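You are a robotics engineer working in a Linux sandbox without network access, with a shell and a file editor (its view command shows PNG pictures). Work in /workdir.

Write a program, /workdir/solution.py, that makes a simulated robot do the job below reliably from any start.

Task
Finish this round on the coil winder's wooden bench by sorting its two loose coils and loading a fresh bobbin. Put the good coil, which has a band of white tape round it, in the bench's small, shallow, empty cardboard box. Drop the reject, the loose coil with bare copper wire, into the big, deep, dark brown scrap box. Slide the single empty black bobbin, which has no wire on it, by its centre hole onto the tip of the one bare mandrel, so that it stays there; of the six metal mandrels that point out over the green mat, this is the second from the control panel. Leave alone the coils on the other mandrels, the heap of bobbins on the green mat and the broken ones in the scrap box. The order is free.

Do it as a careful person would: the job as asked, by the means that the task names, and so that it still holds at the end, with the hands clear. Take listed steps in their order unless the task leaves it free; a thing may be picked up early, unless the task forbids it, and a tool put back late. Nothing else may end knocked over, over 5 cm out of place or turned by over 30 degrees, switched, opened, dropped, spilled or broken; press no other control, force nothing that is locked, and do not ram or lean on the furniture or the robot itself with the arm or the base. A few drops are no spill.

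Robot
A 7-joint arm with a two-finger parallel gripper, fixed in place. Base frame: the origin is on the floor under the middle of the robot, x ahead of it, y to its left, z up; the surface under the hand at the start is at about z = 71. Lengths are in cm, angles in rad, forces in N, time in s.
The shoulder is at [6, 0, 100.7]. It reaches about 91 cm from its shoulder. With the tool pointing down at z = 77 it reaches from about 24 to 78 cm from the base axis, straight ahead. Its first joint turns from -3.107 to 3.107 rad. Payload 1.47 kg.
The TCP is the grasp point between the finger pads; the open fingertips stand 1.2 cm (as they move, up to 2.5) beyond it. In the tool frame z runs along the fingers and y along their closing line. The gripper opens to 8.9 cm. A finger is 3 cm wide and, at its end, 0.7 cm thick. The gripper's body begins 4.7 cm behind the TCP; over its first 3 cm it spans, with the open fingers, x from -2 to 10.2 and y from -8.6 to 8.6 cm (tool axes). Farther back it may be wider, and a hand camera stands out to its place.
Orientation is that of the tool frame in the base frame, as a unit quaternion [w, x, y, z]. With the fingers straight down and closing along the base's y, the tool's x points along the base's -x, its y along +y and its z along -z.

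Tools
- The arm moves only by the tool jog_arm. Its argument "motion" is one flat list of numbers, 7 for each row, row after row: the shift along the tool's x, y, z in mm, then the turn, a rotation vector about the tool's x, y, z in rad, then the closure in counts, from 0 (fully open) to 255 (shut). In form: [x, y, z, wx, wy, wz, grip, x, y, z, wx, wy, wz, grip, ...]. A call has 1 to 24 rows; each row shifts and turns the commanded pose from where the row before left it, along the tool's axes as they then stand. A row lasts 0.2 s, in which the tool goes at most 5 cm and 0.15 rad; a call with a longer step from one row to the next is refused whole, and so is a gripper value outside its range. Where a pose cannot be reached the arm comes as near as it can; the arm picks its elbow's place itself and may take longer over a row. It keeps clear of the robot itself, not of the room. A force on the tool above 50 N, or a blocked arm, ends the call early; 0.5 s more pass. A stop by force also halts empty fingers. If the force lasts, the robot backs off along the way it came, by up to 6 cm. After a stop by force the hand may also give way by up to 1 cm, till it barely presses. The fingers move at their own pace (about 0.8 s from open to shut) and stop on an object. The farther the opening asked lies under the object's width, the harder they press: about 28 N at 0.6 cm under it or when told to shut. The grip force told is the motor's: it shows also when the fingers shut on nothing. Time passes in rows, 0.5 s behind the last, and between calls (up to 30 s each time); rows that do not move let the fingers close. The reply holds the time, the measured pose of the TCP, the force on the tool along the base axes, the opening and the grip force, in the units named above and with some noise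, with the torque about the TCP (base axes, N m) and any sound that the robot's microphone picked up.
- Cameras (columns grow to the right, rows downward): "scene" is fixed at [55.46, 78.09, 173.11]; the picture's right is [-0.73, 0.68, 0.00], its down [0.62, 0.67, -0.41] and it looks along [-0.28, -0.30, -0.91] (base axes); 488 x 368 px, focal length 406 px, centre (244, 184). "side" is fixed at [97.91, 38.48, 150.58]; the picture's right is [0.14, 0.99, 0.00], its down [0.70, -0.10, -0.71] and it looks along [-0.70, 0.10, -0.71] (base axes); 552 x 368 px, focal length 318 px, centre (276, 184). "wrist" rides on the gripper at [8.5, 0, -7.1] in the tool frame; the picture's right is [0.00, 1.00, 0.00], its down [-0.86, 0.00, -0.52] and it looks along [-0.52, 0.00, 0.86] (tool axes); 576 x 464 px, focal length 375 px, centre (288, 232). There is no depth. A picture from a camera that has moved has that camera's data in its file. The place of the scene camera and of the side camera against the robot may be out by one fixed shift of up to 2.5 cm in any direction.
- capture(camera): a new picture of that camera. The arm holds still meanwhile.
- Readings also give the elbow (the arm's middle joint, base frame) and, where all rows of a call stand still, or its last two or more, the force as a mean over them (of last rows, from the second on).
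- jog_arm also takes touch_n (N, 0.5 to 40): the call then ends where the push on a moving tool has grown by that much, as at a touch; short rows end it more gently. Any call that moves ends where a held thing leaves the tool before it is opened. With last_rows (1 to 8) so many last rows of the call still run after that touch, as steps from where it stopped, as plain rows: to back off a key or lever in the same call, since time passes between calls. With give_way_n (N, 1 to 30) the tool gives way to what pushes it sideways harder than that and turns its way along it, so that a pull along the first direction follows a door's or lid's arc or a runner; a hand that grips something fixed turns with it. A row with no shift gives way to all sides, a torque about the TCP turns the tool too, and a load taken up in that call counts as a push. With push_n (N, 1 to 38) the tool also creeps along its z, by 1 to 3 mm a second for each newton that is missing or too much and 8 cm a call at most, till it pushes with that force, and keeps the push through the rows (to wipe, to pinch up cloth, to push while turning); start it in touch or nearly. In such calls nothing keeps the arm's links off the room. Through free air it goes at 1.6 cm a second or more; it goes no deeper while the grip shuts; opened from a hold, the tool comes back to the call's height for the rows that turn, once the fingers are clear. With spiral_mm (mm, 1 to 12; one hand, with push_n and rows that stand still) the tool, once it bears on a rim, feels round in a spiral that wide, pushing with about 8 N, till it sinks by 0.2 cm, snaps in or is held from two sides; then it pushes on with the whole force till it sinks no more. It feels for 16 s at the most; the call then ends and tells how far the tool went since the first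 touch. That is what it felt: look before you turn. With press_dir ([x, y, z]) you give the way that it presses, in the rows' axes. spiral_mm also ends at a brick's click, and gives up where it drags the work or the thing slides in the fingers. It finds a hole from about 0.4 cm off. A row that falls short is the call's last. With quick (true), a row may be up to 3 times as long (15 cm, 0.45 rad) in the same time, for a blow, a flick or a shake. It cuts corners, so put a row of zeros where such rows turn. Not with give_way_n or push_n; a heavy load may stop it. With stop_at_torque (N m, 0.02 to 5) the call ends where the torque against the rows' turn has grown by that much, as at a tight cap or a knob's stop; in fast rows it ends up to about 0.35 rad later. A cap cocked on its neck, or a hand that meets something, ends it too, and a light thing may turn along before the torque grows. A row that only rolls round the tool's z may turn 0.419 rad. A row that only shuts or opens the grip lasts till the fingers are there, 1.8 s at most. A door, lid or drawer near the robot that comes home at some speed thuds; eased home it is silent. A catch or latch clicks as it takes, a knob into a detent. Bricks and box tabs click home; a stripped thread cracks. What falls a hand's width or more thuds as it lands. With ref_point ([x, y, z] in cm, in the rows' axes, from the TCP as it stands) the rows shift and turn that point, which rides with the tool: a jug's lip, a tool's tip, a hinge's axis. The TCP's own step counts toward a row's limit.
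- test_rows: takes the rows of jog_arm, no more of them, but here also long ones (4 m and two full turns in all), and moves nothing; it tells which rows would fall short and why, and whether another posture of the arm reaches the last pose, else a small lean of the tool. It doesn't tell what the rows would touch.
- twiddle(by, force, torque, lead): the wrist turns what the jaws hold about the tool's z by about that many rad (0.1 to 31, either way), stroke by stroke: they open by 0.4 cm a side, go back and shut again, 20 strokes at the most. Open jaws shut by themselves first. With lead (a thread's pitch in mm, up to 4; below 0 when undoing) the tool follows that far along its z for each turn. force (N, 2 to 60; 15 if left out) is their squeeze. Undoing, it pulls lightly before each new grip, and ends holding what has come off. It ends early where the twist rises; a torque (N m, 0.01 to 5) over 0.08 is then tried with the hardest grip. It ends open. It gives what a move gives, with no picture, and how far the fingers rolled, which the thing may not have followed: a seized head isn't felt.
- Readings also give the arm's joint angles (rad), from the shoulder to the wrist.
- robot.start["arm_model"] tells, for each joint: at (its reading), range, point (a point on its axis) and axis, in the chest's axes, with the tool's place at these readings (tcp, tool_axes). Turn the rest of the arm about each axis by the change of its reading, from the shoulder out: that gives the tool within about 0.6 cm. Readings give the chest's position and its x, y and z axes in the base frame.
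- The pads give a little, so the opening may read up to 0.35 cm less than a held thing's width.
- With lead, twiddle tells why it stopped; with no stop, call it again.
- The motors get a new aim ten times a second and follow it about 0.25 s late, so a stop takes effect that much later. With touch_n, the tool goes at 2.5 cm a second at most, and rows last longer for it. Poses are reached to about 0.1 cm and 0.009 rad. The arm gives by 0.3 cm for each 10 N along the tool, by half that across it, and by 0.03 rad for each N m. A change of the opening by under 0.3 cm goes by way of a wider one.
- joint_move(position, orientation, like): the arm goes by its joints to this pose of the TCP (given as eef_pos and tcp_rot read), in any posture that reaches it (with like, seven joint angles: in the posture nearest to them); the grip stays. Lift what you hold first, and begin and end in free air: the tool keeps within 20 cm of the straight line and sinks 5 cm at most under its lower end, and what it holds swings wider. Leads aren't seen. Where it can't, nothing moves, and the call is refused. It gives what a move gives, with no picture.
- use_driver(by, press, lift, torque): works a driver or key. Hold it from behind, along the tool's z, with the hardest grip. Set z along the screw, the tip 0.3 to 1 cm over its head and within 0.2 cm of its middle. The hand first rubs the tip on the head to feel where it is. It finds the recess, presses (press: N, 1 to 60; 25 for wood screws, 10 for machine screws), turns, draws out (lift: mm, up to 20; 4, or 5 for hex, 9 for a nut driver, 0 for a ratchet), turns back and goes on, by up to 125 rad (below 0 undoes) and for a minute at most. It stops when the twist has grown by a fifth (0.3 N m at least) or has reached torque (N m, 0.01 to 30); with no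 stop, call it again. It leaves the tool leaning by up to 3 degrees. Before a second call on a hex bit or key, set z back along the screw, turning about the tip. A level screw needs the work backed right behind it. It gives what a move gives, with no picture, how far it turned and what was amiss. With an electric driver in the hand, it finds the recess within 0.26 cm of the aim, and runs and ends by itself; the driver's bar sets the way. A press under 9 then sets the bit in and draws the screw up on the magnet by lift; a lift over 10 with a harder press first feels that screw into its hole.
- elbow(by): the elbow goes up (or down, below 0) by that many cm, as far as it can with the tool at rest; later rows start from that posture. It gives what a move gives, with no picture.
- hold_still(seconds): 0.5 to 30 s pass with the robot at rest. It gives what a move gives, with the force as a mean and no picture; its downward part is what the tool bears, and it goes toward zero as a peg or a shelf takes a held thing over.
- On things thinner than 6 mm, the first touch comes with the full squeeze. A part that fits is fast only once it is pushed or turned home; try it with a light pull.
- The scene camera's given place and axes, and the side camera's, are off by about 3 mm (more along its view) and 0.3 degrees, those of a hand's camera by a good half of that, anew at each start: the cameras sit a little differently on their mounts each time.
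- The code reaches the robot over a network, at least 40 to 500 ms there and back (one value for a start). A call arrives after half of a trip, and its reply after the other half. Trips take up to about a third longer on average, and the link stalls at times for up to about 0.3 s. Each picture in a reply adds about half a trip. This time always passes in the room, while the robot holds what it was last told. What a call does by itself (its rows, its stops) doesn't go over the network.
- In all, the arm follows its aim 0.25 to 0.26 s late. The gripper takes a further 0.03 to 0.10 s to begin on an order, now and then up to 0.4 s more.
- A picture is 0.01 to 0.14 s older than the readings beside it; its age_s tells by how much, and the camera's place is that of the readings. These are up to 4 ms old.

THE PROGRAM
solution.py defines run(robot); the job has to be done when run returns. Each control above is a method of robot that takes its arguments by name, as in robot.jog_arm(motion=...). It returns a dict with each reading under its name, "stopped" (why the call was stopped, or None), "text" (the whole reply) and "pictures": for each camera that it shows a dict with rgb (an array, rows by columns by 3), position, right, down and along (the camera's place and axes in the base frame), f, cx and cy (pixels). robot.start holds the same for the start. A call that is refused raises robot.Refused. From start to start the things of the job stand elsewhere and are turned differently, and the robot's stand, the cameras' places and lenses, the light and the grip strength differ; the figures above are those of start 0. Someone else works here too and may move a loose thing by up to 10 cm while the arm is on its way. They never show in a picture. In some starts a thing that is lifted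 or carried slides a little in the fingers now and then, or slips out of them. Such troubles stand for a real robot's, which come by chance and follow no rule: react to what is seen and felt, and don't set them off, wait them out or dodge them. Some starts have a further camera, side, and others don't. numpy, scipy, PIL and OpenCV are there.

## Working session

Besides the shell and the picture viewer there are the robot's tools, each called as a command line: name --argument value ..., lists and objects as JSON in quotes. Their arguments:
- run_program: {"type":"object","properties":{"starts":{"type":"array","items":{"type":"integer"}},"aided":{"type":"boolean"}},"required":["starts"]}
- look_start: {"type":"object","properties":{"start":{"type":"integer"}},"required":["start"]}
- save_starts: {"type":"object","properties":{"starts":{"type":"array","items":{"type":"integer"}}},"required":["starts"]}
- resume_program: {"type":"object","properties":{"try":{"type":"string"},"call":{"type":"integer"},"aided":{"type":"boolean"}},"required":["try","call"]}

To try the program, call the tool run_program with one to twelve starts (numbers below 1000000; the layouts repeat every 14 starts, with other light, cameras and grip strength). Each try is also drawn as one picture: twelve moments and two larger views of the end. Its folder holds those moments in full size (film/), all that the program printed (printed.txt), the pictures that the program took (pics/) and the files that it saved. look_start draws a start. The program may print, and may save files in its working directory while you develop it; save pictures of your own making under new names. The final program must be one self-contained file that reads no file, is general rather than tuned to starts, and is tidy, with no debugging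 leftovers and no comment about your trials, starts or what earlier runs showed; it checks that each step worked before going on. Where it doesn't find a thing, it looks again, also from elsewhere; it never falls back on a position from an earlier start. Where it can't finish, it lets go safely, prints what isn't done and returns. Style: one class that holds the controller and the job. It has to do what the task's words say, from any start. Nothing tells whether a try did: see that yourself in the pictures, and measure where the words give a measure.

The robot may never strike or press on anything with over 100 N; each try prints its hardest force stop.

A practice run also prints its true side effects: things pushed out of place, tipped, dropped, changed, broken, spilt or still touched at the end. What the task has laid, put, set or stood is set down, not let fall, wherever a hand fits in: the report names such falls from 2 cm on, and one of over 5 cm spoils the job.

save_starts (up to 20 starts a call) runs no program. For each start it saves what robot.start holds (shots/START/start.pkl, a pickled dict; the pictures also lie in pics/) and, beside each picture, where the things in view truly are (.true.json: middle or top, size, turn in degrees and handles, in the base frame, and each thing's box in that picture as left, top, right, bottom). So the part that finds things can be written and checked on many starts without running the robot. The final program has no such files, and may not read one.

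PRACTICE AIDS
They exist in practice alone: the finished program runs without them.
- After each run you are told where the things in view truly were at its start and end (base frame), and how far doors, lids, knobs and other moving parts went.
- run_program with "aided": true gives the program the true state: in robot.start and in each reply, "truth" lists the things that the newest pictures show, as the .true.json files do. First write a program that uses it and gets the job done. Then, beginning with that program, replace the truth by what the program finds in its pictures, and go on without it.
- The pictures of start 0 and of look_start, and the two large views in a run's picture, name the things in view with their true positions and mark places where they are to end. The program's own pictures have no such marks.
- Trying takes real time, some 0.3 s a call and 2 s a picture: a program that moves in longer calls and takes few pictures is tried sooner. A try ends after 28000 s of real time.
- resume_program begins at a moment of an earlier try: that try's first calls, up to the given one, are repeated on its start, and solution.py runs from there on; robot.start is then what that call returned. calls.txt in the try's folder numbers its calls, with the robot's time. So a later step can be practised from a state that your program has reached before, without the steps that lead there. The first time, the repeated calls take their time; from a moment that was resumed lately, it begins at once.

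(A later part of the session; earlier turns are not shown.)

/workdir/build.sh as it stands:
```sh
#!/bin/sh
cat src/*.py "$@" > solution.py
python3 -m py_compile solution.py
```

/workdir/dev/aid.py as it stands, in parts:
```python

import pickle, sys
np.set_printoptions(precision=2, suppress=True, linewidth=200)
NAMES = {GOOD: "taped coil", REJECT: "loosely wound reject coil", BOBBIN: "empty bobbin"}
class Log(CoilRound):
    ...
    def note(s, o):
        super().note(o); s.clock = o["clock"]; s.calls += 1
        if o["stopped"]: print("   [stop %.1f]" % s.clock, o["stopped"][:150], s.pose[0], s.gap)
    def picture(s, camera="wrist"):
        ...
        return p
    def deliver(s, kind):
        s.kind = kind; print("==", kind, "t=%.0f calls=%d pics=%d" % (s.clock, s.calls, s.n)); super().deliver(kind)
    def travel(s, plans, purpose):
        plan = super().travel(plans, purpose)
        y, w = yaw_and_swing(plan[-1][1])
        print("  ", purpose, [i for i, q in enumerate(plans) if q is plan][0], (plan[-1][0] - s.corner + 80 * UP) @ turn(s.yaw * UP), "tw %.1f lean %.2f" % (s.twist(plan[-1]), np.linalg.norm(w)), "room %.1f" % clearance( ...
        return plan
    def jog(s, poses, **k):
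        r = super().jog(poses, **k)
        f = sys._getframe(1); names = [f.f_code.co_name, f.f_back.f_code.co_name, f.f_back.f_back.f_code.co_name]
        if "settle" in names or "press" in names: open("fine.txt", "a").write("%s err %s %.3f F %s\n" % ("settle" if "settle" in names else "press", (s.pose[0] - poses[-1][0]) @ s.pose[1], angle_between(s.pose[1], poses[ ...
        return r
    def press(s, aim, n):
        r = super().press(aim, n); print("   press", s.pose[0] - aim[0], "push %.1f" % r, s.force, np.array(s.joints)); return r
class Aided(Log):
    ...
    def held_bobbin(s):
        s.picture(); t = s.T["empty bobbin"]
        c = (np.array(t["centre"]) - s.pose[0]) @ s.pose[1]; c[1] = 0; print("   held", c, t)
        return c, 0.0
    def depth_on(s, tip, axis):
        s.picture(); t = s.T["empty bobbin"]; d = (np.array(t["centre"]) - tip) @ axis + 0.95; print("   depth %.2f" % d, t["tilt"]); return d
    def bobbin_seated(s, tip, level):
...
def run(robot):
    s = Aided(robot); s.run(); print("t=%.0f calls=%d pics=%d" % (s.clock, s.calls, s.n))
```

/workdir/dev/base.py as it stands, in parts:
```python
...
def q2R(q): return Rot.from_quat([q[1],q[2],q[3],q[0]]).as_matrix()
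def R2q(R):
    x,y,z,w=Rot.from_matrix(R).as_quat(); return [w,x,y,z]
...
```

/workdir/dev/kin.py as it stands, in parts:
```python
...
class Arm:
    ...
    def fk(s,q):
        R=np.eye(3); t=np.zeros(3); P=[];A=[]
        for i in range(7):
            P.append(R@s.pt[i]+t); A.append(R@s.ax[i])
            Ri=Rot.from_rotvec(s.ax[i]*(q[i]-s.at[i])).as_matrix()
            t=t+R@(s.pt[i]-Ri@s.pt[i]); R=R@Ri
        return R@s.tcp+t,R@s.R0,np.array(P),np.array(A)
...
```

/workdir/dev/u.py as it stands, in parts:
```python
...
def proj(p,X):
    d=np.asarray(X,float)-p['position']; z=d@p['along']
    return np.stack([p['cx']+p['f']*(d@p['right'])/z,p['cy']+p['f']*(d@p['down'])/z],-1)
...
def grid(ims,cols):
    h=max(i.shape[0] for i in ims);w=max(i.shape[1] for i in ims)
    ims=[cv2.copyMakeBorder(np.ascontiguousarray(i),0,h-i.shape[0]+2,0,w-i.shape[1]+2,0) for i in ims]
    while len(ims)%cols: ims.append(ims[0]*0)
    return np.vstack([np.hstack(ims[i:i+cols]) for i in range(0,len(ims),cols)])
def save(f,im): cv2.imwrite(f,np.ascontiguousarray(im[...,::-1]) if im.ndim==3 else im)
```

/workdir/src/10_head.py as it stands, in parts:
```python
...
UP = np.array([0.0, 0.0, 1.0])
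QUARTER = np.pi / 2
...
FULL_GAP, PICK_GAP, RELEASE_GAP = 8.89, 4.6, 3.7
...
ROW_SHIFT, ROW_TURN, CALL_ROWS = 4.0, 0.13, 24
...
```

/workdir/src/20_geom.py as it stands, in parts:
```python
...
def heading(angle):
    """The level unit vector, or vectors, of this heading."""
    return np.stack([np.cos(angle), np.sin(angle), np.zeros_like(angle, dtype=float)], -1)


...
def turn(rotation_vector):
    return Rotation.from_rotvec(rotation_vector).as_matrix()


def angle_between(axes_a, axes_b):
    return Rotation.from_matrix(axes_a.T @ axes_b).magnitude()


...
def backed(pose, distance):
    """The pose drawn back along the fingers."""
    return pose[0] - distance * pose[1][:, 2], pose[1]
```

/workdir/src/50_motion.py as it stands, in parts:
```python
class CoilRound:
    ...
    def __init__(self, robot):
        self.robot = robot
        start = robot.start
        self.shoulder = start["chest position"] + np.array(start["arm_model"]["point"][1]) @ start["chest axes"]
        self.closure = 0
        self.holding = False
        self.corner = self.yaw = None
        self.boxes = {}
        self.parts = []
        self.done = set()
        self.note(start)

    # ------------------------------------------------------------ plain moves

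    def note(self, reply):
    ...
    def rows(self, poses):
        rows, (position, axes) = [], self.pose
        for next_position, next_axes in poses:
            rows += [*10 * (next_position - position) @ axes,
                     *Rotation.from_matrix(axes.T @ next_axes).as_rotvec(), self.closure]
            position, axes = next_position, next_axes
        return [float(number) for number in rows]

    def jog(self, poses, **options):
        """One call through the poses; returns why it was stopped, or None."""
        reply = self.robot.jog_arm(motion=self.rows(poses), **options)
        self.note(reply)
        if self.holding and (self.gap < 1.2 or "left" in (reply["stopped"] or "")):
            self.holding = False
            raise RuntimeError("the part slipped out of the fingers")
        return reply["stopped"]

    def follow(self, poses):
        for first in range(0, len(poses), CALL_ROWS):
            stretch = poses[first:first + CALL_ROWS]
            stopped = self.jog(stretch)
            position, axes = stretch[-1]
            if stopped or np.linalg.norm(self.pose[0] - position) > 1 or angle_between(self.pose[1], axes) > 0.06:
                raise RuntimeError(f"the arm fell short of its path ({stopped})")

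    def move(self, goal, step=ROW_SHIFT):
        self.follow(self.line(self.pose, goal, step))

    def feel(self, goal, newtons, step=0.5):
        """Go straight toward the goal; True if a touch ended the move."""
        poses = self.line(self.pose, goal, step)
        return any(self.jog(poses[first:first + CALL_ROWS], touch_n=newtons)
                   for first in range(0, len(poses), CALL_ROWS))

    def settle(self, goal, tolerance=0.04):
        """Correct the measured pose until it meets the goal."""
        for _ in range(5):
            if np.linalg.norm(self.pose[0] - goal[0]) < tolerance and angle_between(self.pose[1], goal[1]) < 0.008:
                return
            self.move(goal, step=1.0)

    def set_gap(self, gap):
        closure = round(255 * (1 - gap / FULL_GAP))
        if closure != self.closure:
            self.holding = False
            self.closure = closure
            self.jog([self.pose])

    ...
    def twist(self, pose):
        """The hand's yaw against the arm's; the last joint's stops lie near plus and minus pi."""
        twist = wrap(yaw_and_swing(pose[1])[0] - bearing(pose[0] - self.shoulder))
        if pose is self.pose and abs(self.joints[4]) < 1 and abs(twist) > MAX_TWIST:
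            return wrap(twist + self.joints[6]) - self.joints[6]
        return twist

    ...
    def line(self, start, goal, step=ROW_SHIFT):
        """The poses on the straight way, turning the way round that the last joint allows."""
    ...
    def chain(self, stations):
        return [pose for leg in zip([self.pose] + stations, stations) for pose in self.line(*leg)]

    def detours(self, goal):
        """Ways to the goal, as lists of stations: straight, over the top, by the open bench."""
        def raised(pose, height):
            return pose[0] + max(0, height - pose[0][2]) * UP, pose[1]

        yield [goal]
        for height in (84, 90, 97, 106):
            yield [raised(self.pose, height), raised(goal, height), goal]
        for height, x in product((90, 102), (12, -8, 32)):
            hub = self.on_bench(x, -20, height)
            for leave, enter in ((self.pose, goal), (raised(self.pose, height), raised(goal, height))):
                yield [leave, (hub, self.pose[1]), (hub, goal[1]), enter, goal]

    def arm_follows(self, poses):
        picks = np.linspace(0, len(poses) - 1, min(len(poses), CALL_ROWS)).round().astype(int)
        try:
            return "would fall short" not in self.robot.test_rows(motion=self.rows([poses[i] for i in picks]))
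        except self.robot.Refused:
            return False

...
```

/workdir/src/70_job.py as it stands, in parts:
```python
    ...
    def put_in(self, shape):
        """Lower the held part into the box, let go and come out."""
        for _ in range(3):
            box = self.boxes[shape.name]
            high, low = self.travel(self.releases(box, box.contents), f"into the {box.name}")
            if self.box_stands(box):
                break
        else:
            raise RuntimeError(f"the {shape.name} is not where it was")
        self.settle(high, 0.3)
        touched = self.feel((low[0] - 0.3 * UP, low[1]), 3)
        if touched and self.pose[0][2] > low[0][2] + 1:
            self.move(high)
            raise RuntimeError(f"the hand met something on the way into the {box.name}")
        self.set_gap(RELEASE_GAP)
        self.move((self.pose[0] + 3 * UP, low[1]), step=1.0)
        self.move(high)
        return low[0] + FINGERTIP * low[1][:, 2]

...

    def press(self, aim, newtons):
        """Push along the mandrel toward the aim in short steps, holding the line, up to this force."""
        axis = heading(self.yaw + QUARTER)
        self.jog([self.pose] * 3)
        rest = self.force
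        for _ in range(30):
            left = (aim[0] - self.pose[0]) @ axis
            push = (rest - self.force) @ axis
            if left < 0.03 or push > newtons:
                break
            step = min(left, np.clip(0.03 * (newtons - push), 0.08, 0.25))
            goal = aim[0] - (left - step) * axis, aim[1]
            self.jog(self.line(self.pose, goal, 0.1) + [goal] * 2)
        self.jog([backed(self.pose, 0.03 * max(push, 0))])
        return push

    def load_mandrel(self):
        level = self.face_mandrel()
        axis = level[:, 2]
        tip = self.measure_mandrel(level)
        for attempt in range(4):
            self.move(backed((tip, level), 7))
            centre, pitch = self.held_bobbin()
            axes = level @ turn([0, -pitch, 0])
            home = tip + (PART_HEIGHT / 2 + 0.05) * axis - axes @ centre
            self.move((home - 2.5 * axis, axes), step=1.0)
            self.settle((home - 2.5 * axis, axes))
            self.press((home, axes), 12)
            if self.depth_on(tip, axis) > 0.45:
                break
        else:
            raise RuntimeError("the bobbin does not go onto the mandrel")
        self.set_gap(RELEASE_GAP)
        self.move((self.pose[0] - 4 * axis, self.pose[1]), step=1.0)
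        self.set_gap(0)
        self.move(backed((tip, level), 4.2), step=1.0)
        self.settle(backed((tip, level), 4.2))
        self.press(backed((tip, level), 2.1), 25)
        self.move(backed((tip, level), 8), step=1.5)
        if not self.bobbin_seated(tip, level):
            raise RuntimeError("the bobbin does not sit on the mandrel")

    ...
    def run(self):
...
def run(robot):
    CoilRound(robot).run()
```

```bash
cd /workdir; python3 - <<'E'
s=open('src/50_motion.py').read()
s=s.replace("""        self.note(start)

""","""        self.note(start)
        self.aim = self.pose

""")
s=s.replace("rows, (position, axes) = [], self.pose","rows, (position, axes) = [], self.aim")
s=s.replace("""        self.note(reply)
        if self.holding""","""        self.note(reply)
        self.aim = self.pose if reply["stopped"] else poses[-1]
        if self.holding""")
a=s.index("    def follow(self"); b=s.index("    def set_gap")
s=s[:a]+'''    def follow(self, poses):
        """Go through the poses in free air; the aim is trimmed by a part of what is left over."""
        for first in range(0, len(poses), CALL_ROWS):
            stretch = poses[first:first + CALL_ROWS]
            stopped = self.jog(stretch)
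            position, axes = stretch[-1]
            miss, skew = self.pose[0] - position, Rotation.from_matrix(self.pose[1] @ axes.T).as_rotvec()
            if stopped or np.linalg.norm(miss) > 1 or np.linalg.norm(skew) > 0.06:
                self.aim = self.pose
                raise RuntimeError(f"the arm fell short of its path ({stopped})")
            self.aim = position + 0.4 * miss, turn(0.4 * skew) @ axes

    def move(self, goal, step=ROW_SHIFT):
        self.follow(self.line(self.aim, goal, step))

    def feel(self, goal, newtons, step=0.5):
        """Go straight toward the goal; True if a touch ended the move."""
        poses = self.line(self.aim, goal, step)
        return any(self.jog(poses[first:first + CALL_ROWS], touch_n=newtons)
                   for first in range(0, len(poses), CALL_ROWS))

    def settle(self, goal, tolerance=0.08):
        """Move to the goal, and again until the measured pose meets it."""
        for _ in range(5):
            self.move(goal, step=1.0)
            if np.linalg.norm(self.pose[0] - goal[0]) < tolerance and angle_between(self.pose[1], goal[1]) < 0.012:
                return

'''+s[b:]
s=s.replace("self.jog([self.pose])","self.jog([self.aim])")
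s=s.replace("if pose is self.pose and abs","if pose is self.aim and abs")
s=s.replace("zip([self.pose] + stations","zip([self.aim] + stations")
a=s.index("    def detours"); 
s=s[:a]+s[a:].replace("self.pose","self.aim")
open('src/50_motion.py','w').write(s)

s=open('src/70_job.py').read()
a=s.index("    def press("); b=s.index("    def load_mandrel")
s=s[:a]+'''    def press(self, goal, newtons):
        """Push along the mandrel toward the goal in short steps, up to this force, easing off sideways."""
        axis = heading(self.yaw + QUARTER)
        self.jog([self.aim] * 4)
        rest = self.force
        for _ in range(24):
            load = self.force - rest
            push, left = -load @ axis, (goal[0] - self.pose[0]) @ axis
            if left < 0.05 or push > newtons:
                break
            step = np.clip(0.025 * (newtons - push), 0.1, 0.25) * axis + 0.008 * (load + push * axis)
            ahead = self.aim[0] + step, goal[1]
            self.jog(self.line(self.aim, ahead, 0.1) + [ahead] * 3)
        self.jog([(self.aim[0] - 0.03 * max(push, 0) * axis, goal[1])])
        return push

'''+s[b:]
s=s.replace("""            self.move((home - 2.5 * axis, axes), step=1.0)
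            self.settle((home - 2.5 * axis, axes))""","""            self.move((home - 3 * axis, axes), step=1.0)
            self.settle((home - 2.3 * axis, axes))""")
s=s.replace("""        self.move(backed((tip, level), 4.2), step=1.0)
""","")
s=s.replace("""        self.set_gap(RELEASE_GAP)
        self.move((self.pose[0] + 3 * UP, low[1]), step=1.0)
""","""        self.move((self.aim[0] + 0.4 * UP, low[1]))
        self.set_gap(RELEASE_GAP)
""")
s=s.replace("self.pose[0][2] > low[0][2] + 1:","self.pose[0][2] > low[0][2] + 1.8:")
open('src/70_job.py','w').write(s)

s=open('dev/aid.py').read()
s=s.replace("import pickle, sys\n","""import pickle, sys, builtins
def log(*a): builtins.print(*a, file=open("log.txt", "a"))
def print(*a): log(*a); builtins.print(*a)
""")
for k in ('print("   [stop','print("==",','print("  ", purpose','print("   press"','print("   held"','print("   depth'):
    s=s.replace(k,'log'+k[5:])
s=s.replace("""    def deliver(s, kind):""","""    def arm_follows(s, poses):
        picks = np.linspace(0, len(poses) - 1, min(len(poses), CALL_ROWS)).round().astype(int)
        try: o = s.robot.test_rows(motion=s.rows([poses[i] for i in picks]))
        except s.robot.Refused as e: log("   refused", e); return False
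        if "would fall short" in o: log("   short:", o["text"][18:170], "goal tw %.1f st %.1f" % (s.twist(poses[-1]), s.stretch(poses[-1])), np.array(s.joints))
        return "would fall short" not in o
    def deliver(s, kind):""")
s=s.replace("""        plan = super().travel(plans, purpose)
""","""        if not plans: log("   no plans", purpose)
        plan = super().travel(plans, purpose)
""")
s=s.replace("""> 0.3])[0])""","""> 0.3])[0], np.array(s.joints))""")
s=s.replace("""    s = Aided(robot); s.run(); print(""","""    s = Aided(robot)
    try: s.run()
    except Exception:
        import traceback; log(traceback.format_exc()); print("CRASH", traceback.format_exc().splitlines()[-1])
    print(""")
open('dev/aid.py','w').write(s)
E
./build.sh dev/aid.py
```

```text
(no output)
```

run_program --starts '[10,7]' --aided true

```text
start 10: the program ran to its end; ended at 92 s after 100 calls; force stops 0; side effects: reject coil is still touched; picture: runs/012_start10/film.png
truly, at the start (base frame, cm): taped coil middle [52.7, 43.6, 71.9], turned 130.0 degrees; empty packing box middle [41.8, 18.0, 74.5], turned 123.0 degrees; loosely wound reject coil middle [35.6, 39.7, 71.9], turned 54.0 degrees; brown scrap box middle [34.8, 68.9, 78.0], turned 39.0 degrees; empty bobbin middle [30.7, 31.3, 71.9], turned -91.0 degrees; second side A mandrel top [58.2, 54.6, 94.1], turned -45.0 degrees; wound coil middle [51.2, 61.7, 93.7], turned -45.0 degrees; tape strip middle [45.5, 54.5, 80.0], turned -41.0 degrees; tape strip middle [46.7, 53.6, 80.0], turned -41.0 degrees; tape strip length middle [46.3, 55.4, 80.0], turned to -0.1 degrees (shut 0.0, open 110.0); tape strip middle [47.8, 52.7, 80.0], turned -41.0 degrees; tape strip length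 middle [47.5, 54.5, 80.0], turned to -0.1 degrees (shut 0.0, open 110.0); tape strip middle [48.7, 51.6, 80.0], turned -41.0 degrees; tape strip middle [49.6, 50.5, 80.0], turned -41.0 degrees; tape strip length middle [47.1, 56.3, 80.0], turned to 0.1 degrees (shut 0.0, open 110.0); tape strip length middle [48.5, 53.6, 80.0], turned to -0.1 degrees (shut 0.0, open 110.0)
truly, at the end (base frame, cm): taped coil middle [41.5, 18.0, 72.3], turned 101.0 degrees; empty packing box middle [41.8, 18.0, 74.5], turned 123.0 degrees; loosely wound reject coil middle [35.5, 39.7, 78.0], turned 54.0 degrees; brown scrap box middle [34.8, 68.9, 78.0], turned 39.0 degrees; empty bobbin middle [30.7, 31.3, 71.9], turned -91.0 degrees; second side A mandrel top [58.2, 54.6, 94.1], turned -45.0 degrees; broken bobbin middle [40.8, 66.7, 72.3], turned 35.0 degrees; wound coil middle [51.2, 61.7, 93.7], turned -45.0 degrees; broken bobbin middle [33.8, 71.5, 72.3], turned 75.0 degrees; wound coil middle [65.3, 47.5, 93.7], turned -45.0 degrees; turret clamp lever middle [46.0, 70.1, 91.4], turned to -0.0 degrees (shut 0.0, open 55.0); started masking tape roll middle [70.1, 32.5, 71.4], turned -45.0 degrees; broken bobbin middle [36.7, 76.0, 72.3], turned 115.0 degrees; tape strip middle [71.5, 28.6, 80.0], turned -40.0 degrees; tape strip length middle [73.1, 30.5, 80.0], turned to 0.1 degrees (shut 0.0, open 110.0); tape strip length middle [73.8, 31.4, 80.0], turned to -0.0 degrees (shut 0.0, open 110.0)
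truly, parts that move: tape strip length turns from 0 (shut) to 110 (open) degrees: -0.1 at the start, -0.1 to -0.1 on the way, -0.1 at the end; tape strip length turns from 0 (shut) to 110 (open) degrees: -0.1 at the start, -0.1 to -0.1 on the way, -0.1 at the end; tape strip length turns from 0 (shut) to 110 (open) degrees: 0.1 at the start, 0.1 to 0.1 on the way, 0.1 at the end; tape strip length turns from 0 (shut) to 110 (open) degrees: -0.1 at the start, -0.1 to -0.1 on the way, -0.1 at the end; emergency stop knob slides from 0 (shut) to 7 (open) mm: 0 at the start, 0 to 0 on the way, 0 at the end; yellow reset button slides from 0 (shut) to 4 (open) mm: -0 at the start, -0 to -0 on the way, -0 at the end; turret clamp lever turns from 0 (shut) to 55 (open) degrees: -0 at the start, -0 to -0 on the way, -0 at the end; red stop button slides from 0 (shut) to 4 (open) mm: -0 at the start, -0 to -0 on the way, -0 at the end
reject coil: no clear way into the scrap box
CRASH SystemError: holding
t=75 calls=32 pics=12

start 7: the program ran to its end; ended at 245 s after 285 calls; force stops 0; side effects: none; picture: runs/012_start7/film.png
truly, at the start (base frame, cm): taped coil middle [42.6, 57.8, 71.9], turned 20.0 degrees; empty packing box middle [53.6, 40.0, 74.5], turned 108.0 degrees; loosely wound reject coil middle [22.1, 56.1, 71.9], turned -170.0 degrees; brown scrap box middle [7.2, 66.7, 78.0], turned -1.0 degrees; empty bobbin middle [36.3, 52.1, 71.9], turned 168.0 degrees; second side A mandrel top [37.6, 74.8, 94.1], turned 0.0 degrees; emergency stop knob middle [-0.5, 76.0, 94.6], slid to 0.0 (shut 0.0, open 0.7); yellow reset button middle [3.7, 78.0, 93.5], slid to -0.0 (shut 0.0, open 0.4); red stop button middle [7.9, 79.1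, 93.3], slid to -0.0 (shut 0.0, open 0.4)
truly, at the end (base frame, cm): taped coil middle [54.2, 41.7, 72.3], turned 86.0 degrees; empty packing box middle [53.6, 40.0, 74.5], turned 108.0 degrees; loosely wound reject coil middle [5.6, 66.7, 72.3], turned 127.0 degrees; brown scrap box middle [7.2, 66.7, 78.0], turned -1.0 degrees; empty bobbin middle [37.6, 74.9, 93.7], turned 86.0 degrees; second side A mandrel top [37.6, 74.8, 94.1], turned 0.0 degrees; tape strip middle [34.4, 65.8, 80.0], turned 4.0 degrees; tape strip middle [33.0, 65.9, 80.0], turned 4.0 degrees; tape strip middle [31.5, 66.0, 80.0], turned 4.0 degrees; tape strip length middle [32.9, 67.1, 80.0], turned to -0.1 degrees (shut 0.0, open 110.0); tape strip length middle [31.5, 67.2, 80.0], turned to -0.1 degrees (shut 0.0, open 110.0); tape strip length middle [30.0, 67.1, 80.0], turned to -0.1 degrees (shut 0.0, open 110.0); tape strip length middle [31.4, 68.4, 80.0], turned to 0.1 degrees (shut 0.0, open 110.0); tape strip length middle [30.0, 68.3, 80.0], turned to 0.1 degrees (shut 0.0, open 110.0); tape strip length middle [29.9, 69.5, 80.0], turned to -0.0 degrees (shut 0.0, open 110.0); tape strip length middle [28.4, 69.3, 80.0], turned to 0.0 degrees (shut 0.0, open 110.0)
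truly, parts that move: emergency stop knob slides from 0 (shut) to 7 (open) mm: 0 at the start, 0 to 0 on the way, 0 at the end; yellow reset button slides from 0 (shut) to 4 (open) mm: -0 at the start, -0 to -0 on the way, -0 at the end; red stop button slides from 0 (shut) to 4 (open) mm: -0 at the start, -0 to -0 on the way, -0 at the end; turret clamp lever turns from 0 (shut) to 55 (open) degrees: -0 at the start, -0 to -0 on the way, -0 at the end; green start button slides from 0 (shut) to 4 (open) mm: -0 at the start, -0 to -0 on the way, -0 at the end; tape strip length turns from 0 (shut) to 110 (open) degrees: -0.1 at the start, -0.1 to -0.1 on the way, -0.1 at the end; tape strip length turns from 0 (shut) to 110 (open) degrees: -0.1 at the start, -0.1 to -0.1 on the way, -0.1 at the end; tape strip length turns from 0 (shut) to 110 (open) degrees: -0.1 at the start, -0.1 to -0.1 on the way, -0.1 at the end
good coil: no clear way to the good coil
done {'empty bobbin', 'good coil', 'reject coil'}
t=245 calls=105 pics=27
```

```bash
cd /workdir; for s in 10 7; do grep -v '^ *\(File\|\^\|~\|self\|return\|s\.\|plan\|raise\|high\)' runs/012_start$s/log.txt | cut -c1-230 | head -34; done
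```

```text
   to look 0 [-14.   -18.64 105.24] tw -0.5 lean 0.70 room 25.9 [ 0.96 -0.13  0.45  2.16 -0.61  0.6   1.06]
   to look 0 [ 10.   -30.64 105.24] tw -0.1 lean 0.70 room 38.3 [ 1.09 -0.96 -0.13  2.81 -0.41  0.63  0.44]
   to look 0 [ 38.   -34.64 105.24] tw 0.6 lean 0.70 room 41.4 [ 1.   -1.08 -0.88  2.59 -0.56  0.79 -0.29]
   to look 0 [12.85 -8.54 79.81] tw 2.6 lean 0.00 room 4.6 [ 3.06 -0.99 -1.98  1.73 -1.01  1.14 -2.  ]
   to look 0 [  1.93 -22.18  79.81] tw 2.1 lean 0.00 room 5.8 [ 2.96 -0.77 -1.83  2.23 -0.97  0.96 -1.4 ]
   to look 0 [  4.41 -31.58  79.81] tw 2.1 lean 0.00 room 7.0 [ 2.57 -0.69 -1.56  2.57 -0.98  0.87 -1.37]
== good coil t=26 calls=8 pics=6
   to the good coil 0 [16.58 -2.82 74.01] tw -0.1 lean 0.40 room 0.4 [ 2.95 -0.9  -2.09  1.93 -1.38  0.66  0.93]
   into the packing box 0 [ 27.05 -27.75  74.02] tw -0.3 lean 0.00 room 2.0 [ 1.99 -0.77 -1.41  2.38 -0.88  1.11  0.95]
   [stop 56.0] stopped in row 2: the force on the tool changed by as much as was asked; the commanded pose now lies on the row's line, as far along as the tool got [41.77 18.   75.01] 2.54
== reject coil t=61 calls=23 pics=9
   to the reject coil 0 [  7.33 -16.79  73.62] tw -1.6 lean 0.00 room 3.5 [ 3.04 -0.72 -2.03  2.07 -0.85  0.92  2.13]
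   short: row 7, 8, 9, 10, 11, 12, 13, 14, 15, 16, 17, 18, 19, 20, 21, 22, 23, 24 (row 7: joint 1 at its end (1 is at the shoulder); short by 0.3 cm and 0.035 rad goal tw 2.6 st 60.6 [ 2.96 -0.83 -1.92  2.07 -0.97  0.99  2.2 ]
   short: row 8, 9, 10, 11, 12, 13, 14, 15, 16, 17, 18, 19, 20, 21, 22, 23, 24 (row 8: joint 1 at its end (1 is at the shoulder); short by 1.0 cm and 0.157 rad; a goal tw 2.6 st 60.6 [ 2.96 -0.83 -1.92  2.07 -0.97  0.99  2.2 ]
   short: row 8, 9, 10, 11, 12, 13, 14, 15, 16, 17, 18, 19, 20, 21, 22, 23, 24 (row 8: joint 1 at its end (1 is at the shoulder); short by 1.5 cm and 0.227 rad; a goal tw 2.6 st 60.6 [ 2.96 -0.83 -1.92  2.07 -0.97  0.99  2.2 ]
   short: row 20, 21, 22, 23, 24 (row 20: joint 1 at its end (1 is at the shoulder); short by 4.2 cm and 0.0 rad; another posture of the arm reaches the last pose goal tw 2.6 st 60.6 [ 2.96 -0.83 -1.92  2.07 -0.97  0.99  2.2 ]
   short: row 8, 9, 10, 11, 12, 13, 14, 15, 16, 17, 18, 19, 20, 21, 22, 23, 24 (row 8: joint 1 at its end (1 is at the shoulder); short by 1.3 cm and 0.192 rad; a goal tw 2.2 st 60.5 [ 2.96 -0.83 -1.92  2.07 -0.97  0.99  2.2 ]
   short: row 8, 9, 10, 11, 12, 13, 14, 15, 16, 17, 18, 19, 20, 21, 22, 23, 24 (row 8: joint 1 at its end (1 is at the shoulder); short by 0.6 cm and 0.087 rad; a goal tw 2.2 st 60.5 [ 2.96 -0.83 -1.92  2.07 -0.97  0.99  2.2 ]
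   short: row 8, 9, 10, 11, 12, 13, 14, 15, 16, 17, 18, 19, 20, 21, 22, 23, 24 (row 8: joint 1 at its end (1 is at the shoulder); short by 0.9 cm and 0.105 rad; a goal tw 2.2 st 60.5 [ 2.96 -0.83 -1.92  2.07 -0.97  0.99  2.2 ]
   short: row 20, 21, 22, 23, 24 (row 20: joint 1 at its end (1 is at the shoulder); short by 2.7 cm and 0.0 rad; another posture of the arm reaches the last pose goal tw 2.2 st 60.5 [ 2.96 -0.83 -1.92  2.07 -0.97  0.99  2.2 ]
   short: row 8, 9, 10, 11, 12, 13, 14, 15, 16, 17, 18, 19, 20, 21, 22, 23, 24 (row 8: joint 1 at its end (1 is at the shoulder); short by 1.7 cm and 0.244 rad; a goal tw 2.2 st 60.9 [ 2.96 -0.83 -1.92  2.07 -0.97  0.99  2.2 ]
   short: row 8, 9, 10, 11, 12, 13, 14, 15, 16, 17, 18, 19, 20, 21, 22, 23, 24 (row 8: joint 1 at its end (1 is at the shoulder); short by 0.8 cm and 0.122 rad; a goal tw 2.2 st 60.9 [ 2.96 -0.83 -1.92  2.07 -0.97  0.99  2.2 ]
   short: row 8, 9, 10, 11, 12, 13, 14, 15, 16, 17, 18, 19, 20, 21, 22, 23, 24 (row 8: joint 1 at its end (1 is at the shoulder); short by 1.2 cm and 0.175 rad; a goal tw 2.2 st 60.9 [ 2.96 -0.83 -1.92  2.07 -0.97  0.99  2.2 ]
   short: row 20, 21, 22, 23, 24 (row 20: joint 1 at its end (1 is at the shoulder); short by 3.7 cm and 0.0 rad; another posture of the arm reaches the last pose goal tw 2.2 st 60.9 [ 2.96 -0.83 -1.92  2.07 -0.97  0.99  2.2 ]
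   short: row 8, 9, 10, 11, 12, 13, 14, 15, 16, 17, 18, 19, 20, 21, 22, 23, 24 (row 8: joint 1 at its end (1 is at the shoulder); short by 1.0 cm and 0.122 rad; a goal tw 2.3 st 59.9 [ 2.96 -0.83 -1.92  2.07 -0.97  0.99  2.2 ]
   short: row 9, 10, 11, 12, 13, 14, 15, 16, 17, 18, 19, 20, 21, 22, 23, 24 (row 9: joint 1 at its end (1 is at the shoulder); short by 1.8 cm and 0.244 rad; anot goal tw 2.3 st 59.9 [ 2.96 -0.83 -1.92  2.07 -0.97  0.99  2.2 ]
   short: row 8, 9, 10, 11, 12, 13, 14, 15, 16, 17, 18, 19, 20, 21, 22, 23, 24 (row 8: joint 1 at its end (1 is at the shoulder); short by 0.9 cm and 0.122 rad; a goal tw 2.3 st 59.9 [ 2.96 -0.83 -1.92  2.07 -0.97  0.99  2.2 ]
   short: row 20, 21, 22, 23, 24 (row 20: joint 1 at its end (1 is at the shoulder); short by 2.8 cm and 0.0 rad; another posture of the arm reaches the last pose goal tw 2.3 st 59.9 [ 2.96 -0.83 -1.92  2.07 -0.97  0.99  2.2 ]
   short: row 8, 9, 10, 11, 12, 13, 14, 15, 16, 17, 18, 19, 20, 21, 22, 23, 24 (row 8: joint 1 at its end (1 is at the shoulder); short by 1.2 cm and 0.175 rad; a goal tw 2.3 st 61.2 [ 2.96 -0.83 -1.92  2.07 -0.97  0.99  2.2 ]
   short: row 9, 10, 11, 12, 13, 14, 15, 16, 17, 18, 19, 20, 21, 22, 23, 24 (row 9: joint 1 at its end (1 is at the shoulder); short by 1.3 cm and 0.192 rad; anot goal tw 2.3 st 61.2 [ 2.96 -0.83 -1.92  2.07 -0.97  0.99  2.2 ]
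   short: row 8, 9, 10, 11, 12, 13, 14, 15, 16, 17, 18, 19, 20, 21, 22, 23, 24 (row 8: joint 1 at its end (1 is at the shoulder); short by 0.9 cm and 0.105 rad; a goal tw 2.3 st 61.2 [ 2.96 -0.83 -1.92  2.07 -0.97  0.99  2.2 ]
   short: row 21, 22, 23, 24 (row 21: joint 1 at its end (1 is at the shoulder); short by 9.8 cm and 0.0 rad; another posture of the arm reaches the last pose) goal tw 2.3 st 61.2 [ 2.96 -0.83 -1.92  2.07 -0.97  0.99  2.2 ]
   short: row 8, 9, 10, 11, 12, 13, 14, 15, 16, 17, 18, 19, 20, 21, 22, 23, 24 (row 8: joint 1 at its end (1 is at the shoulder); short by 0.8 cm and 0.122 rad; a goal tw 2.3 st 59.7 [ 2.96 -0.83 -1.92  2.07 -0.97  0.99  2.2 ]
   short: row 9, 10, 11, 12, 13, 14, 15, 16, 17, 18, 19, 20, 21, 22, 23, 24 (row 9: joint 1 at its end (1 is at the shoulder); short by 0.9 cm and 0.122 rad; anot goal tw 2.3 st 59.7 [ 2.96 -0.83 -1.92  2.07 -0.97  0.99  2.2 ]
   to look 0 [-14.   -18.64 105.24] tw 0.1 lean 0.70 room 25.9 [ 1.58 -0.48 -0.12  2.55  0.05  0.38 -0.16]
   to look 0 [ 10.   -30.64 105.24] tw 0.7 lean 0.70 room 38.3 [ 1.59 -0.63 -0.79  2.45  0.07  0.63 -0.83]
   to look 0 [ 38.   -34.64 105.24] tw 1.1 lean 0.70 room 41.4 [ 2.6  -0.71 -1.95  1.48 -0.04  1.01 -1.12]
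   short: row 15, 16, 17, 18, 19, 20 (row 15: joint 1 at its end (1 is at the shoulder); short by 0.6 cm and 0.017 rad; another posture of the arm reaches the las goal tw 2.3 st 55.5 [ 2.6  -0.71 -1.95  1.48 -0.04  1.01 -1.12]
   short: row 16, 17, 18, 19, 20, 21, 22, 23 (row 16: joint 1 at its end (1 is at the shoulder); short by 0.8 cm and 0.035 rad; another posture of the arm reaches goal tw 2.3 st 55.5 [ 2.6  -0.71 -1.95  1.48 -0.04  1.01 -1.12]
   short: row 16, 17, 18, 19, 20, 21, 22, 23, 24 (row 16: joint 1 at its end (1 is at the shoulder); short by 1.1 cm and 0.052 rad; another posture of the arm rea goal tw 2.3 st 55.5 [ 2.6  -0.71 -1.95  1.48 -0.04  1.01 -1.12]
   short: row 15, 16, 17, 18, 19, 20, 21, 22, 23, 24 (row 15: joint 1 at its end (1 is at the shoulder); short by 1.7 cm and 0.087 rad; another posture of the arm goal tw 2.3 st 55.5 [ 2.6  -0.71 -1.95  1.48 -0.04  1.01 -1.12]
   short: row 11, 12, 13, 14, 15, 16 (row 11: joint 1 at its end (1 is at the shoulder); short by 1.9 cm and 0.052 rad; another posture of the arm reaches the las goal tw 1.7 st 59.0 [ 2.6  -0.71 -1.95  1.48 -0.04  1.01 -1.12]
   short: row 12, 13, 14, 15, 16, 17 (row 12: joint 1 at its end (1 is at the shoulder); short by 1.8 cm and 0.052 rad; another posture of the arm reaches the las goal tw 1.7 st 59.0 [ 2.6  -0.71 -1.95  1.48 -0.04  1.01 -1.12]
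   short: row 12, 13, 14, 15, 16, 17, 18 (row 12: joint 1 at its end (1 is at the shoulder); short by 1.9 cm and 0.052 rad; another posture of the arm reaches the goal tw 1.7 st 59.0 [ 2.6  -0.71 -1.95  1.48 -0.04  1.01 -1.12]
   short: row 12, 13, 14, 15, 16, 17, 18, 19, 20 (row 12: joint 1 at its end (1 is at the shoulder); short by 2.3 cm and 0.07 rad; another posture of the arm reac goal tw 1.7 st 59.0 [ 2.6  -0.71 -1.95  1.48 -0.04  1.01 -1.12]
   short: row 14, 15, 16, 17, 18 (row 14: joint 1 at its end (1 is at the shoulder); short by 2.5 cm and 0.087 rad; another posture of the arm reaches the last po goal tw 1.9 st 55.4 [ 2.6  -0.71 -1.95  1.48 -0.04  1.01 -1.12]
   short: row 15, 16, 17, 18, 19 (row 15: joint 1 at its end (1 is at the shoulder); short by 2.9 cm and 0.105 rad; another posture of the arm reaches the last po goal tw 1.9 st 55.4 [ 2.6  -0.71 -1.95  1.48 -0.04  1.01 -1.12]
   short: row 15, 16, 17, 18, 19, 20 (row 15: joint 1 at its end (1 is at the shoulder); short by 2.6 cm and 0.087 rad; another posture of the arm reaches the las goal tw 1.9 st 55.4 [ 2.6  -0.71 -1.95  1.48 -0.04  1.01 -1.12]
   short: row 14, 15, 16, 17, 18, 19, 20, 21, 22 (row 14: joint 1 at its end (1 is at the shoulder); short by 0.6 cm and 0.017 rad; another posture of the arm rea goal tw 1.9 st 55.4 [ 2.6  -0.71 -1.95  1.48 -0.04  1.01 -1.12]
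   short: row 16, 17, 18, 19, 20 (row 16: joint 1 at its end (1 is at the shoulder); short by 0.5 cm and 0.017 rad; another posture of the arm reaches the last po goal tw 2.2 st 52.2 [ 2.6  -0.71 -1.95  1.48 -0.04  1.01 -1.12]
   short: row 17, 18, 19, 20, 21 (row 17: joint 1 at its end (1 is at the shoulder); short by 0.6 cm and 0.017 rad; another posture of the arm reaches the last po goal tw 2.2 st 52.2 [ 2.6  -0.71 -1.95  1.48 -0.04  1.01 -1.12]
   short: row 17, 18, 19, 20, 21, 22 (row 17: joint 1 at its end (1 is at the shoulder); short by 0.6 cm and 0.017 rad; another posture of the arm reaches the las goal tw 2.2 st 52.2 [ 2.6  -0.71 -1.95  1.48 -0.04  1.01 -1.12]
   short: row 17, 18, 19, 20, 21, 22, 23, 24 (row 17: joint 1 at its end (1 is at the shoulder); short by 0.8 cm and 0.035 rad; another posture of the arm reaches goal tw 2.2 st 52.2 [ 2.6  -0.71 -1.95  1.48 -0.04  1.01 -1.12]
   short: row 19, 20, 21, 22, 23, 24 (row 19: joint 1 at its end (1 is at the shoulder); short by 0.7 cm and 0.052 rad; another posture of the arm reaches the las goal tw -1.6 st 60.2 [ 2.6  -0.71 -1.95  1.48 -0.04  1.01 -1.12]
   short: row 19, 20, 21, 22, 23, 24 (row 19: joint 1 at its end (1 is at the shoulder); short by 1.7 cm and 0.157 rad; another posture of the arm reaches the las goal tw -1.6 st 60.2 [ 2.6  -0.71 -1.95  1.48 -0.04  1.01 -1.12]
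   short: row 19, 20, 21, 22, 23, 24 (row 19: joint 1 at its end (1 is at the shoulder); short by 1.7 cm and 0.157 rad; another posture of the arm reaches the las goal tw -1.6 st 60.2 [ 2.6  -0.71 -1.95  1.48 -0.04  1.01 -1.12]
   short: row 16, 17, 18, 19, 20, 21, 22, 23, 24 (row 16: joint 1 at its end (1 is at the shoulder); short by 1.1 cm and 0.105 rad; another posture of the arm rea goal tw -1.6 st 60.2 [ 2.6  -0.71 -1.95  1.48 -0.04  1.01 -1.12]
   short: row 22, 23, 24 (row 22: joint 1 at its end (1 is at the shoulder); short by 0.9 cm and 0.07 rad; another posture of the arm reaches the last pose) goal tw -1.8 st 56.5 [ 2.6  -0.71 -1.95  1.48 -0.04  1.01 -1.12]
   short: row 22, 23, 24 (row 22: joint 1 at its end (1 is at the shoulder); short by 1.7 cm and 0.175 rad; another posture of the arm reaches the last pose) goal tw -1.8 st 56.5 [ 2.6  -0.71 -1.95  1.48 -0.04  1.01 -1.12]
   short: row 22, 23, 24 (row 22: joint 1 at its end (1 is at the shoulder); short by 2.0 cm and 0.209 rad; another posture of the arm reaches the last pose) goal tw -1.8 st 56.5 [ 2.6  -0.71 -1.95  1.48 -0.04  1.01 -1.12]
   short: row 19, 20, 21, 22, 23, 24 (row 19: joint 1 at its end (1 is at the shoulder); short by 1.1 cm and 0.122 rad; another posture of the arm reaches the las goal tw -1.8 st 56.5 [ 2.6  -0.71 -1.95  1.48 -0.04  1.01 -1.12]
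   short: row 20, 21, 22 (row 20: joint 1 at its end (1 is at the shoulder); short by 1.7 cm and 0.087 rad; another posture of the arm reaches the last pose) goal tw 2.5 st 49.6 [ 2.6  -0.71 -1.95  1.48 -0.04  1.01 -1.12]
   short: row 21, 22, 23 (row 21: joint 1 at its end (1 is at the shoulder); short by 1.7 cm and 0.087 rad; another posture of the arm reaches the last pose) goal tw 2.5 st 49.6 [ 2.6  -0.71 -1.95  1.48 -0.04  1.01 -1.12]
   short: row 21, 22, 23, 24 (row 21: joint 1 at its end (1 is at the shoulder); short by 1.5 cm and 0.087 rad; another posture of the arm reaches the last pose) goal tw 2.5 st 49.6 [ 2.6  -0.71 -1.95  1.48 -0.04  1.01 -1.12]
   short: row 19, 20, 21, 22, 23, 24 (row 19: joint 1 at its end (1 is at the shoulder); short by 1.6 cm and 0.087 rad; another posture of the arm reaches the las goal tw 2.5 st 49.6 [ 2.6  -0.71 -1.95  1.48 -0.04  1.01 -1.12]
   to look 7 [ 21.52 -21.27  87.09] tw -2.1 lean 0.00 room 8.0 [ 3.06 -1.23 -1.62  1.54 -1.22  1.53  2.76]
   short: row 1, 2, 3, 4, 5, 6 (row 1: joint 1 at its end (1 is at the shoulder); short by 2.0 cm and 0.052 rad; another posture of the arm reaches the last pose) goal tw -2.0 st 47.6 [ 3.06 -1.23 -1.62  1.54 -1.22  1.53  2.76]
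   short: row 2, 3, 4, 5, 6, 7 (row 2: joint 1 at its end (1 is at the shoulder); short by 2.1 cm and 0.052 rad; another posture of the arm reaches the last pose) goal tw -2.0 st 47.6 [ 3.06 -1.23 -1.62  1.54 -1.22  1.53  2.76]
```

```bash
cd /workdir; cat dev/base.py > solution.py; sed -n '3,/^if __name__/p' dev/kin.py | grep -v __name__ >> solution.py; cat >> solution.py <<'E'
def run(robot):
    a=Arm(robot.start); q0=np.array(robot.start['joint angles'])
    q1=np.array([0.5,0.5,0,1.7,2.3,0.9,-2.5]); p,R,_,_=a.fk(q1)
    o=robot.joint_move(position=list(p),orientation=R2q(R),like=list(q1))
    print(o['clock'],o['stopped'],np.array(o['joint angles']),np.array(o['eef_pos'])-p,Rot.from_matrix(q2R(o['tcp_rot'])@R.T).magnitude(), o['text'][-200:])
    pickle.dump((q0,np.array(o['joint angles'])),open('q.pkl','wb'))
E
```

```text
(no output)
```

run_program --starts '[0]' --aided true

```text
start 0: the program ran to its end; ended at 4 s after 1 calls; force stops 0; side effects: none; picture: runs/013_start0/film.png
truly, at the start (base frame, cm): taped coil middle [37.8, 61.4, 71.9], turned -130.0 degrees; empty packing box middle [62.8, 42.0, 74.5], turned 169.0 degrees; loosely wound reject coil middle [20.6, 49.4, 71.9], turned 113.0 degrees; brown scrap box middle [10.2, 72.2, 78.0], turned -97.0 degrees; empty bobbin middle [32.7, 40.2, 71.9], turned 53.0 degrees; second side A mandrel top [37.6, 79.8, 94.1], turned 0.0 degrees
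truly, at the end (base frame, cm): taped coil middle [37.8, 61.4, 71.9], turned -130.0 degrees; empty packing box middle [62.8, 42.0, 74.5], turned 169.0 degrees; loosely wound reject coil middle [20.6, 49.4, 71.9], turned 113.0 degrees; brown scrap box middle [10.2, 72.2, 78.0], turned -97.0 degrees; empty bobbin middle [32.7, 40.2, 71.9], turned 53.0 degrees; second side A mandrel top [37.6, 79.8, 94.1], turned 0.0 degrees; tape strip middle [65.3, 70.8, 80.0], turned 5.0 degrees; tape strip middle [67.5, 70.7, 80.0], turned 5.0 degrees; wound coil middle [67.6, 79.8, 93.7], turned 0.0 degrees; started masking tape roll middle [61.6, 59.1, 71.4], turned 0.0 degrees; tape strip length middle [67.4, 72.0, 80.0], turned to -0.1 degrees (shut 0.0, open 110.0); tape strip length middle [65.2, 72.0, 80.0], turned to -0.1 degrees (shut 0.0, open 110.0); wound coil middle [57.6, 79.8, 93.7], turned 0.0 degrees; tape strip length middle [67.3, 73.2, 80.0], turned to 0.1 degrees (shut 0.0, open 110.0); tape strip length middle [65.1, 73.2, 80.0], turned to 0.1 degrees (shut 0.0, open 110.0); wound coil middle [77.6, 79.8, 93.7], turned 0.0 degrees
truly, parts that move: tape strip end turns from 0 (shut) to 110 (open) degrees: -0 at the start, -0 to -0 on the way, -0 at the end; tape strip length turns from 0 (shut) to 110 (open) degrees: 0.1 at the start, 0.1 to 0.1 on the way, 0.1 at the end; tape strip length turns from 0 (shut) to 110 (open) degrees: 0 at the start, 0 to 0 on the way, 0 at the end; tape strip length turns from 0 (shut) to 110 (open) degrees: -0 at the start, -0 to -0 on the way, -0 at the end; tape strip length turns from 0 (shut) to 110 (open) degrees: -0.1 at the start, -0.1 to -0.1 on the way, -0.1 at the end; tape strip length turns from 0 (shut) to 110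 (open) degrees: -0.1 at the start, -0.1 to -0.1 on the way, -0.1 at the end; tape strip length turns from 0 (shut) to 110 (open) degrees: 0.1 at the start, 0.1 to 0.1 on the way, 0.1 at the end; tape strip length turns from 0 (shut) to 110 (open) degrees: 0.1 at the start, 0.1 to 0.1 on the way, 0.1 at the end
4.1 None [ 0.51  0.5  -0.01  1.7   2.3   0.9  -2.5 ] [-0.07  0.06  0.01] 0.003750093504738653 0.0
joint angles: [0.513, 0.496, -0.014, 1.703, 2.302, 0.899, -2.498]
elbow: [22.18, 9.24, 124.01]
chest position: [-0.02, -0.02, 100.7]
chest axes: [[1.0, 0.0, 0.0], [0.0, 1.0, 0.0], [0.0, 0.0, 1.0]]
```

```bash
cd /workdir; ls runs/013_start0/film; cat > /tmp/a.py <<'E'
import sys; sys.path.insert(0,'dev')
from kin import *
from u import *
import glob
d=pickle.load(open('shots/0/start.pkl','rb')); a=Arm(d); pic=d['pictures']['scene']
q0,q1=pickle.load(open('runs/013_start0/q.pkl','rb'))
P=np.array([a.fk(q0+t*(q1-q0))[0] for t in np.linspace(0,1,60)])
W=np.array([a.fk(q0+t*(q1-q0))[2][5] for t in np.linspace(0,1,60)])
print(P[::10])
ims=[]
for f in sorted(glob.glob('runs/013_start0/film/*'))[:12]:
    im=cv2.imread(f)[...,::-1].copy(); k=im.shape[1]/488
    cv2.polylines(im,[(proj(pic,P)*k).astype(np.int32)],False,(255,0,0),1)
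    cv2.polylines(im,[(proj(pic,W)*k).astype(np.int32)],False,(0,0,255),1)
    cv2.polylines(im,[(proj(pic,P[[0,-1]])*k).astype(np.int32)],False,(0,255,0),1)
    ims.append(cv2.resize(im,(400,300)))
save('pics/a.png',grid(ims[1:9],4))
E
python3 /tmp/a.py
```

```text
00_0s.png
01_0s.png
02_0s.png
03_0s.png
04_0s.png
05_0s.png
06_4s.png
07_4s.png
08_4s.png
09_4s.png
10_4s.png
11_4s.png
[[  5.74  37.61 107.56]
 [  5.19  43.3  106.87]
 [  9.26  50.31 108.08]
 [ 19.03  56.27 109.78]
 [ 33.75  58.32 110.5 ]
 [ 50.91  54.28 109.06]]
```

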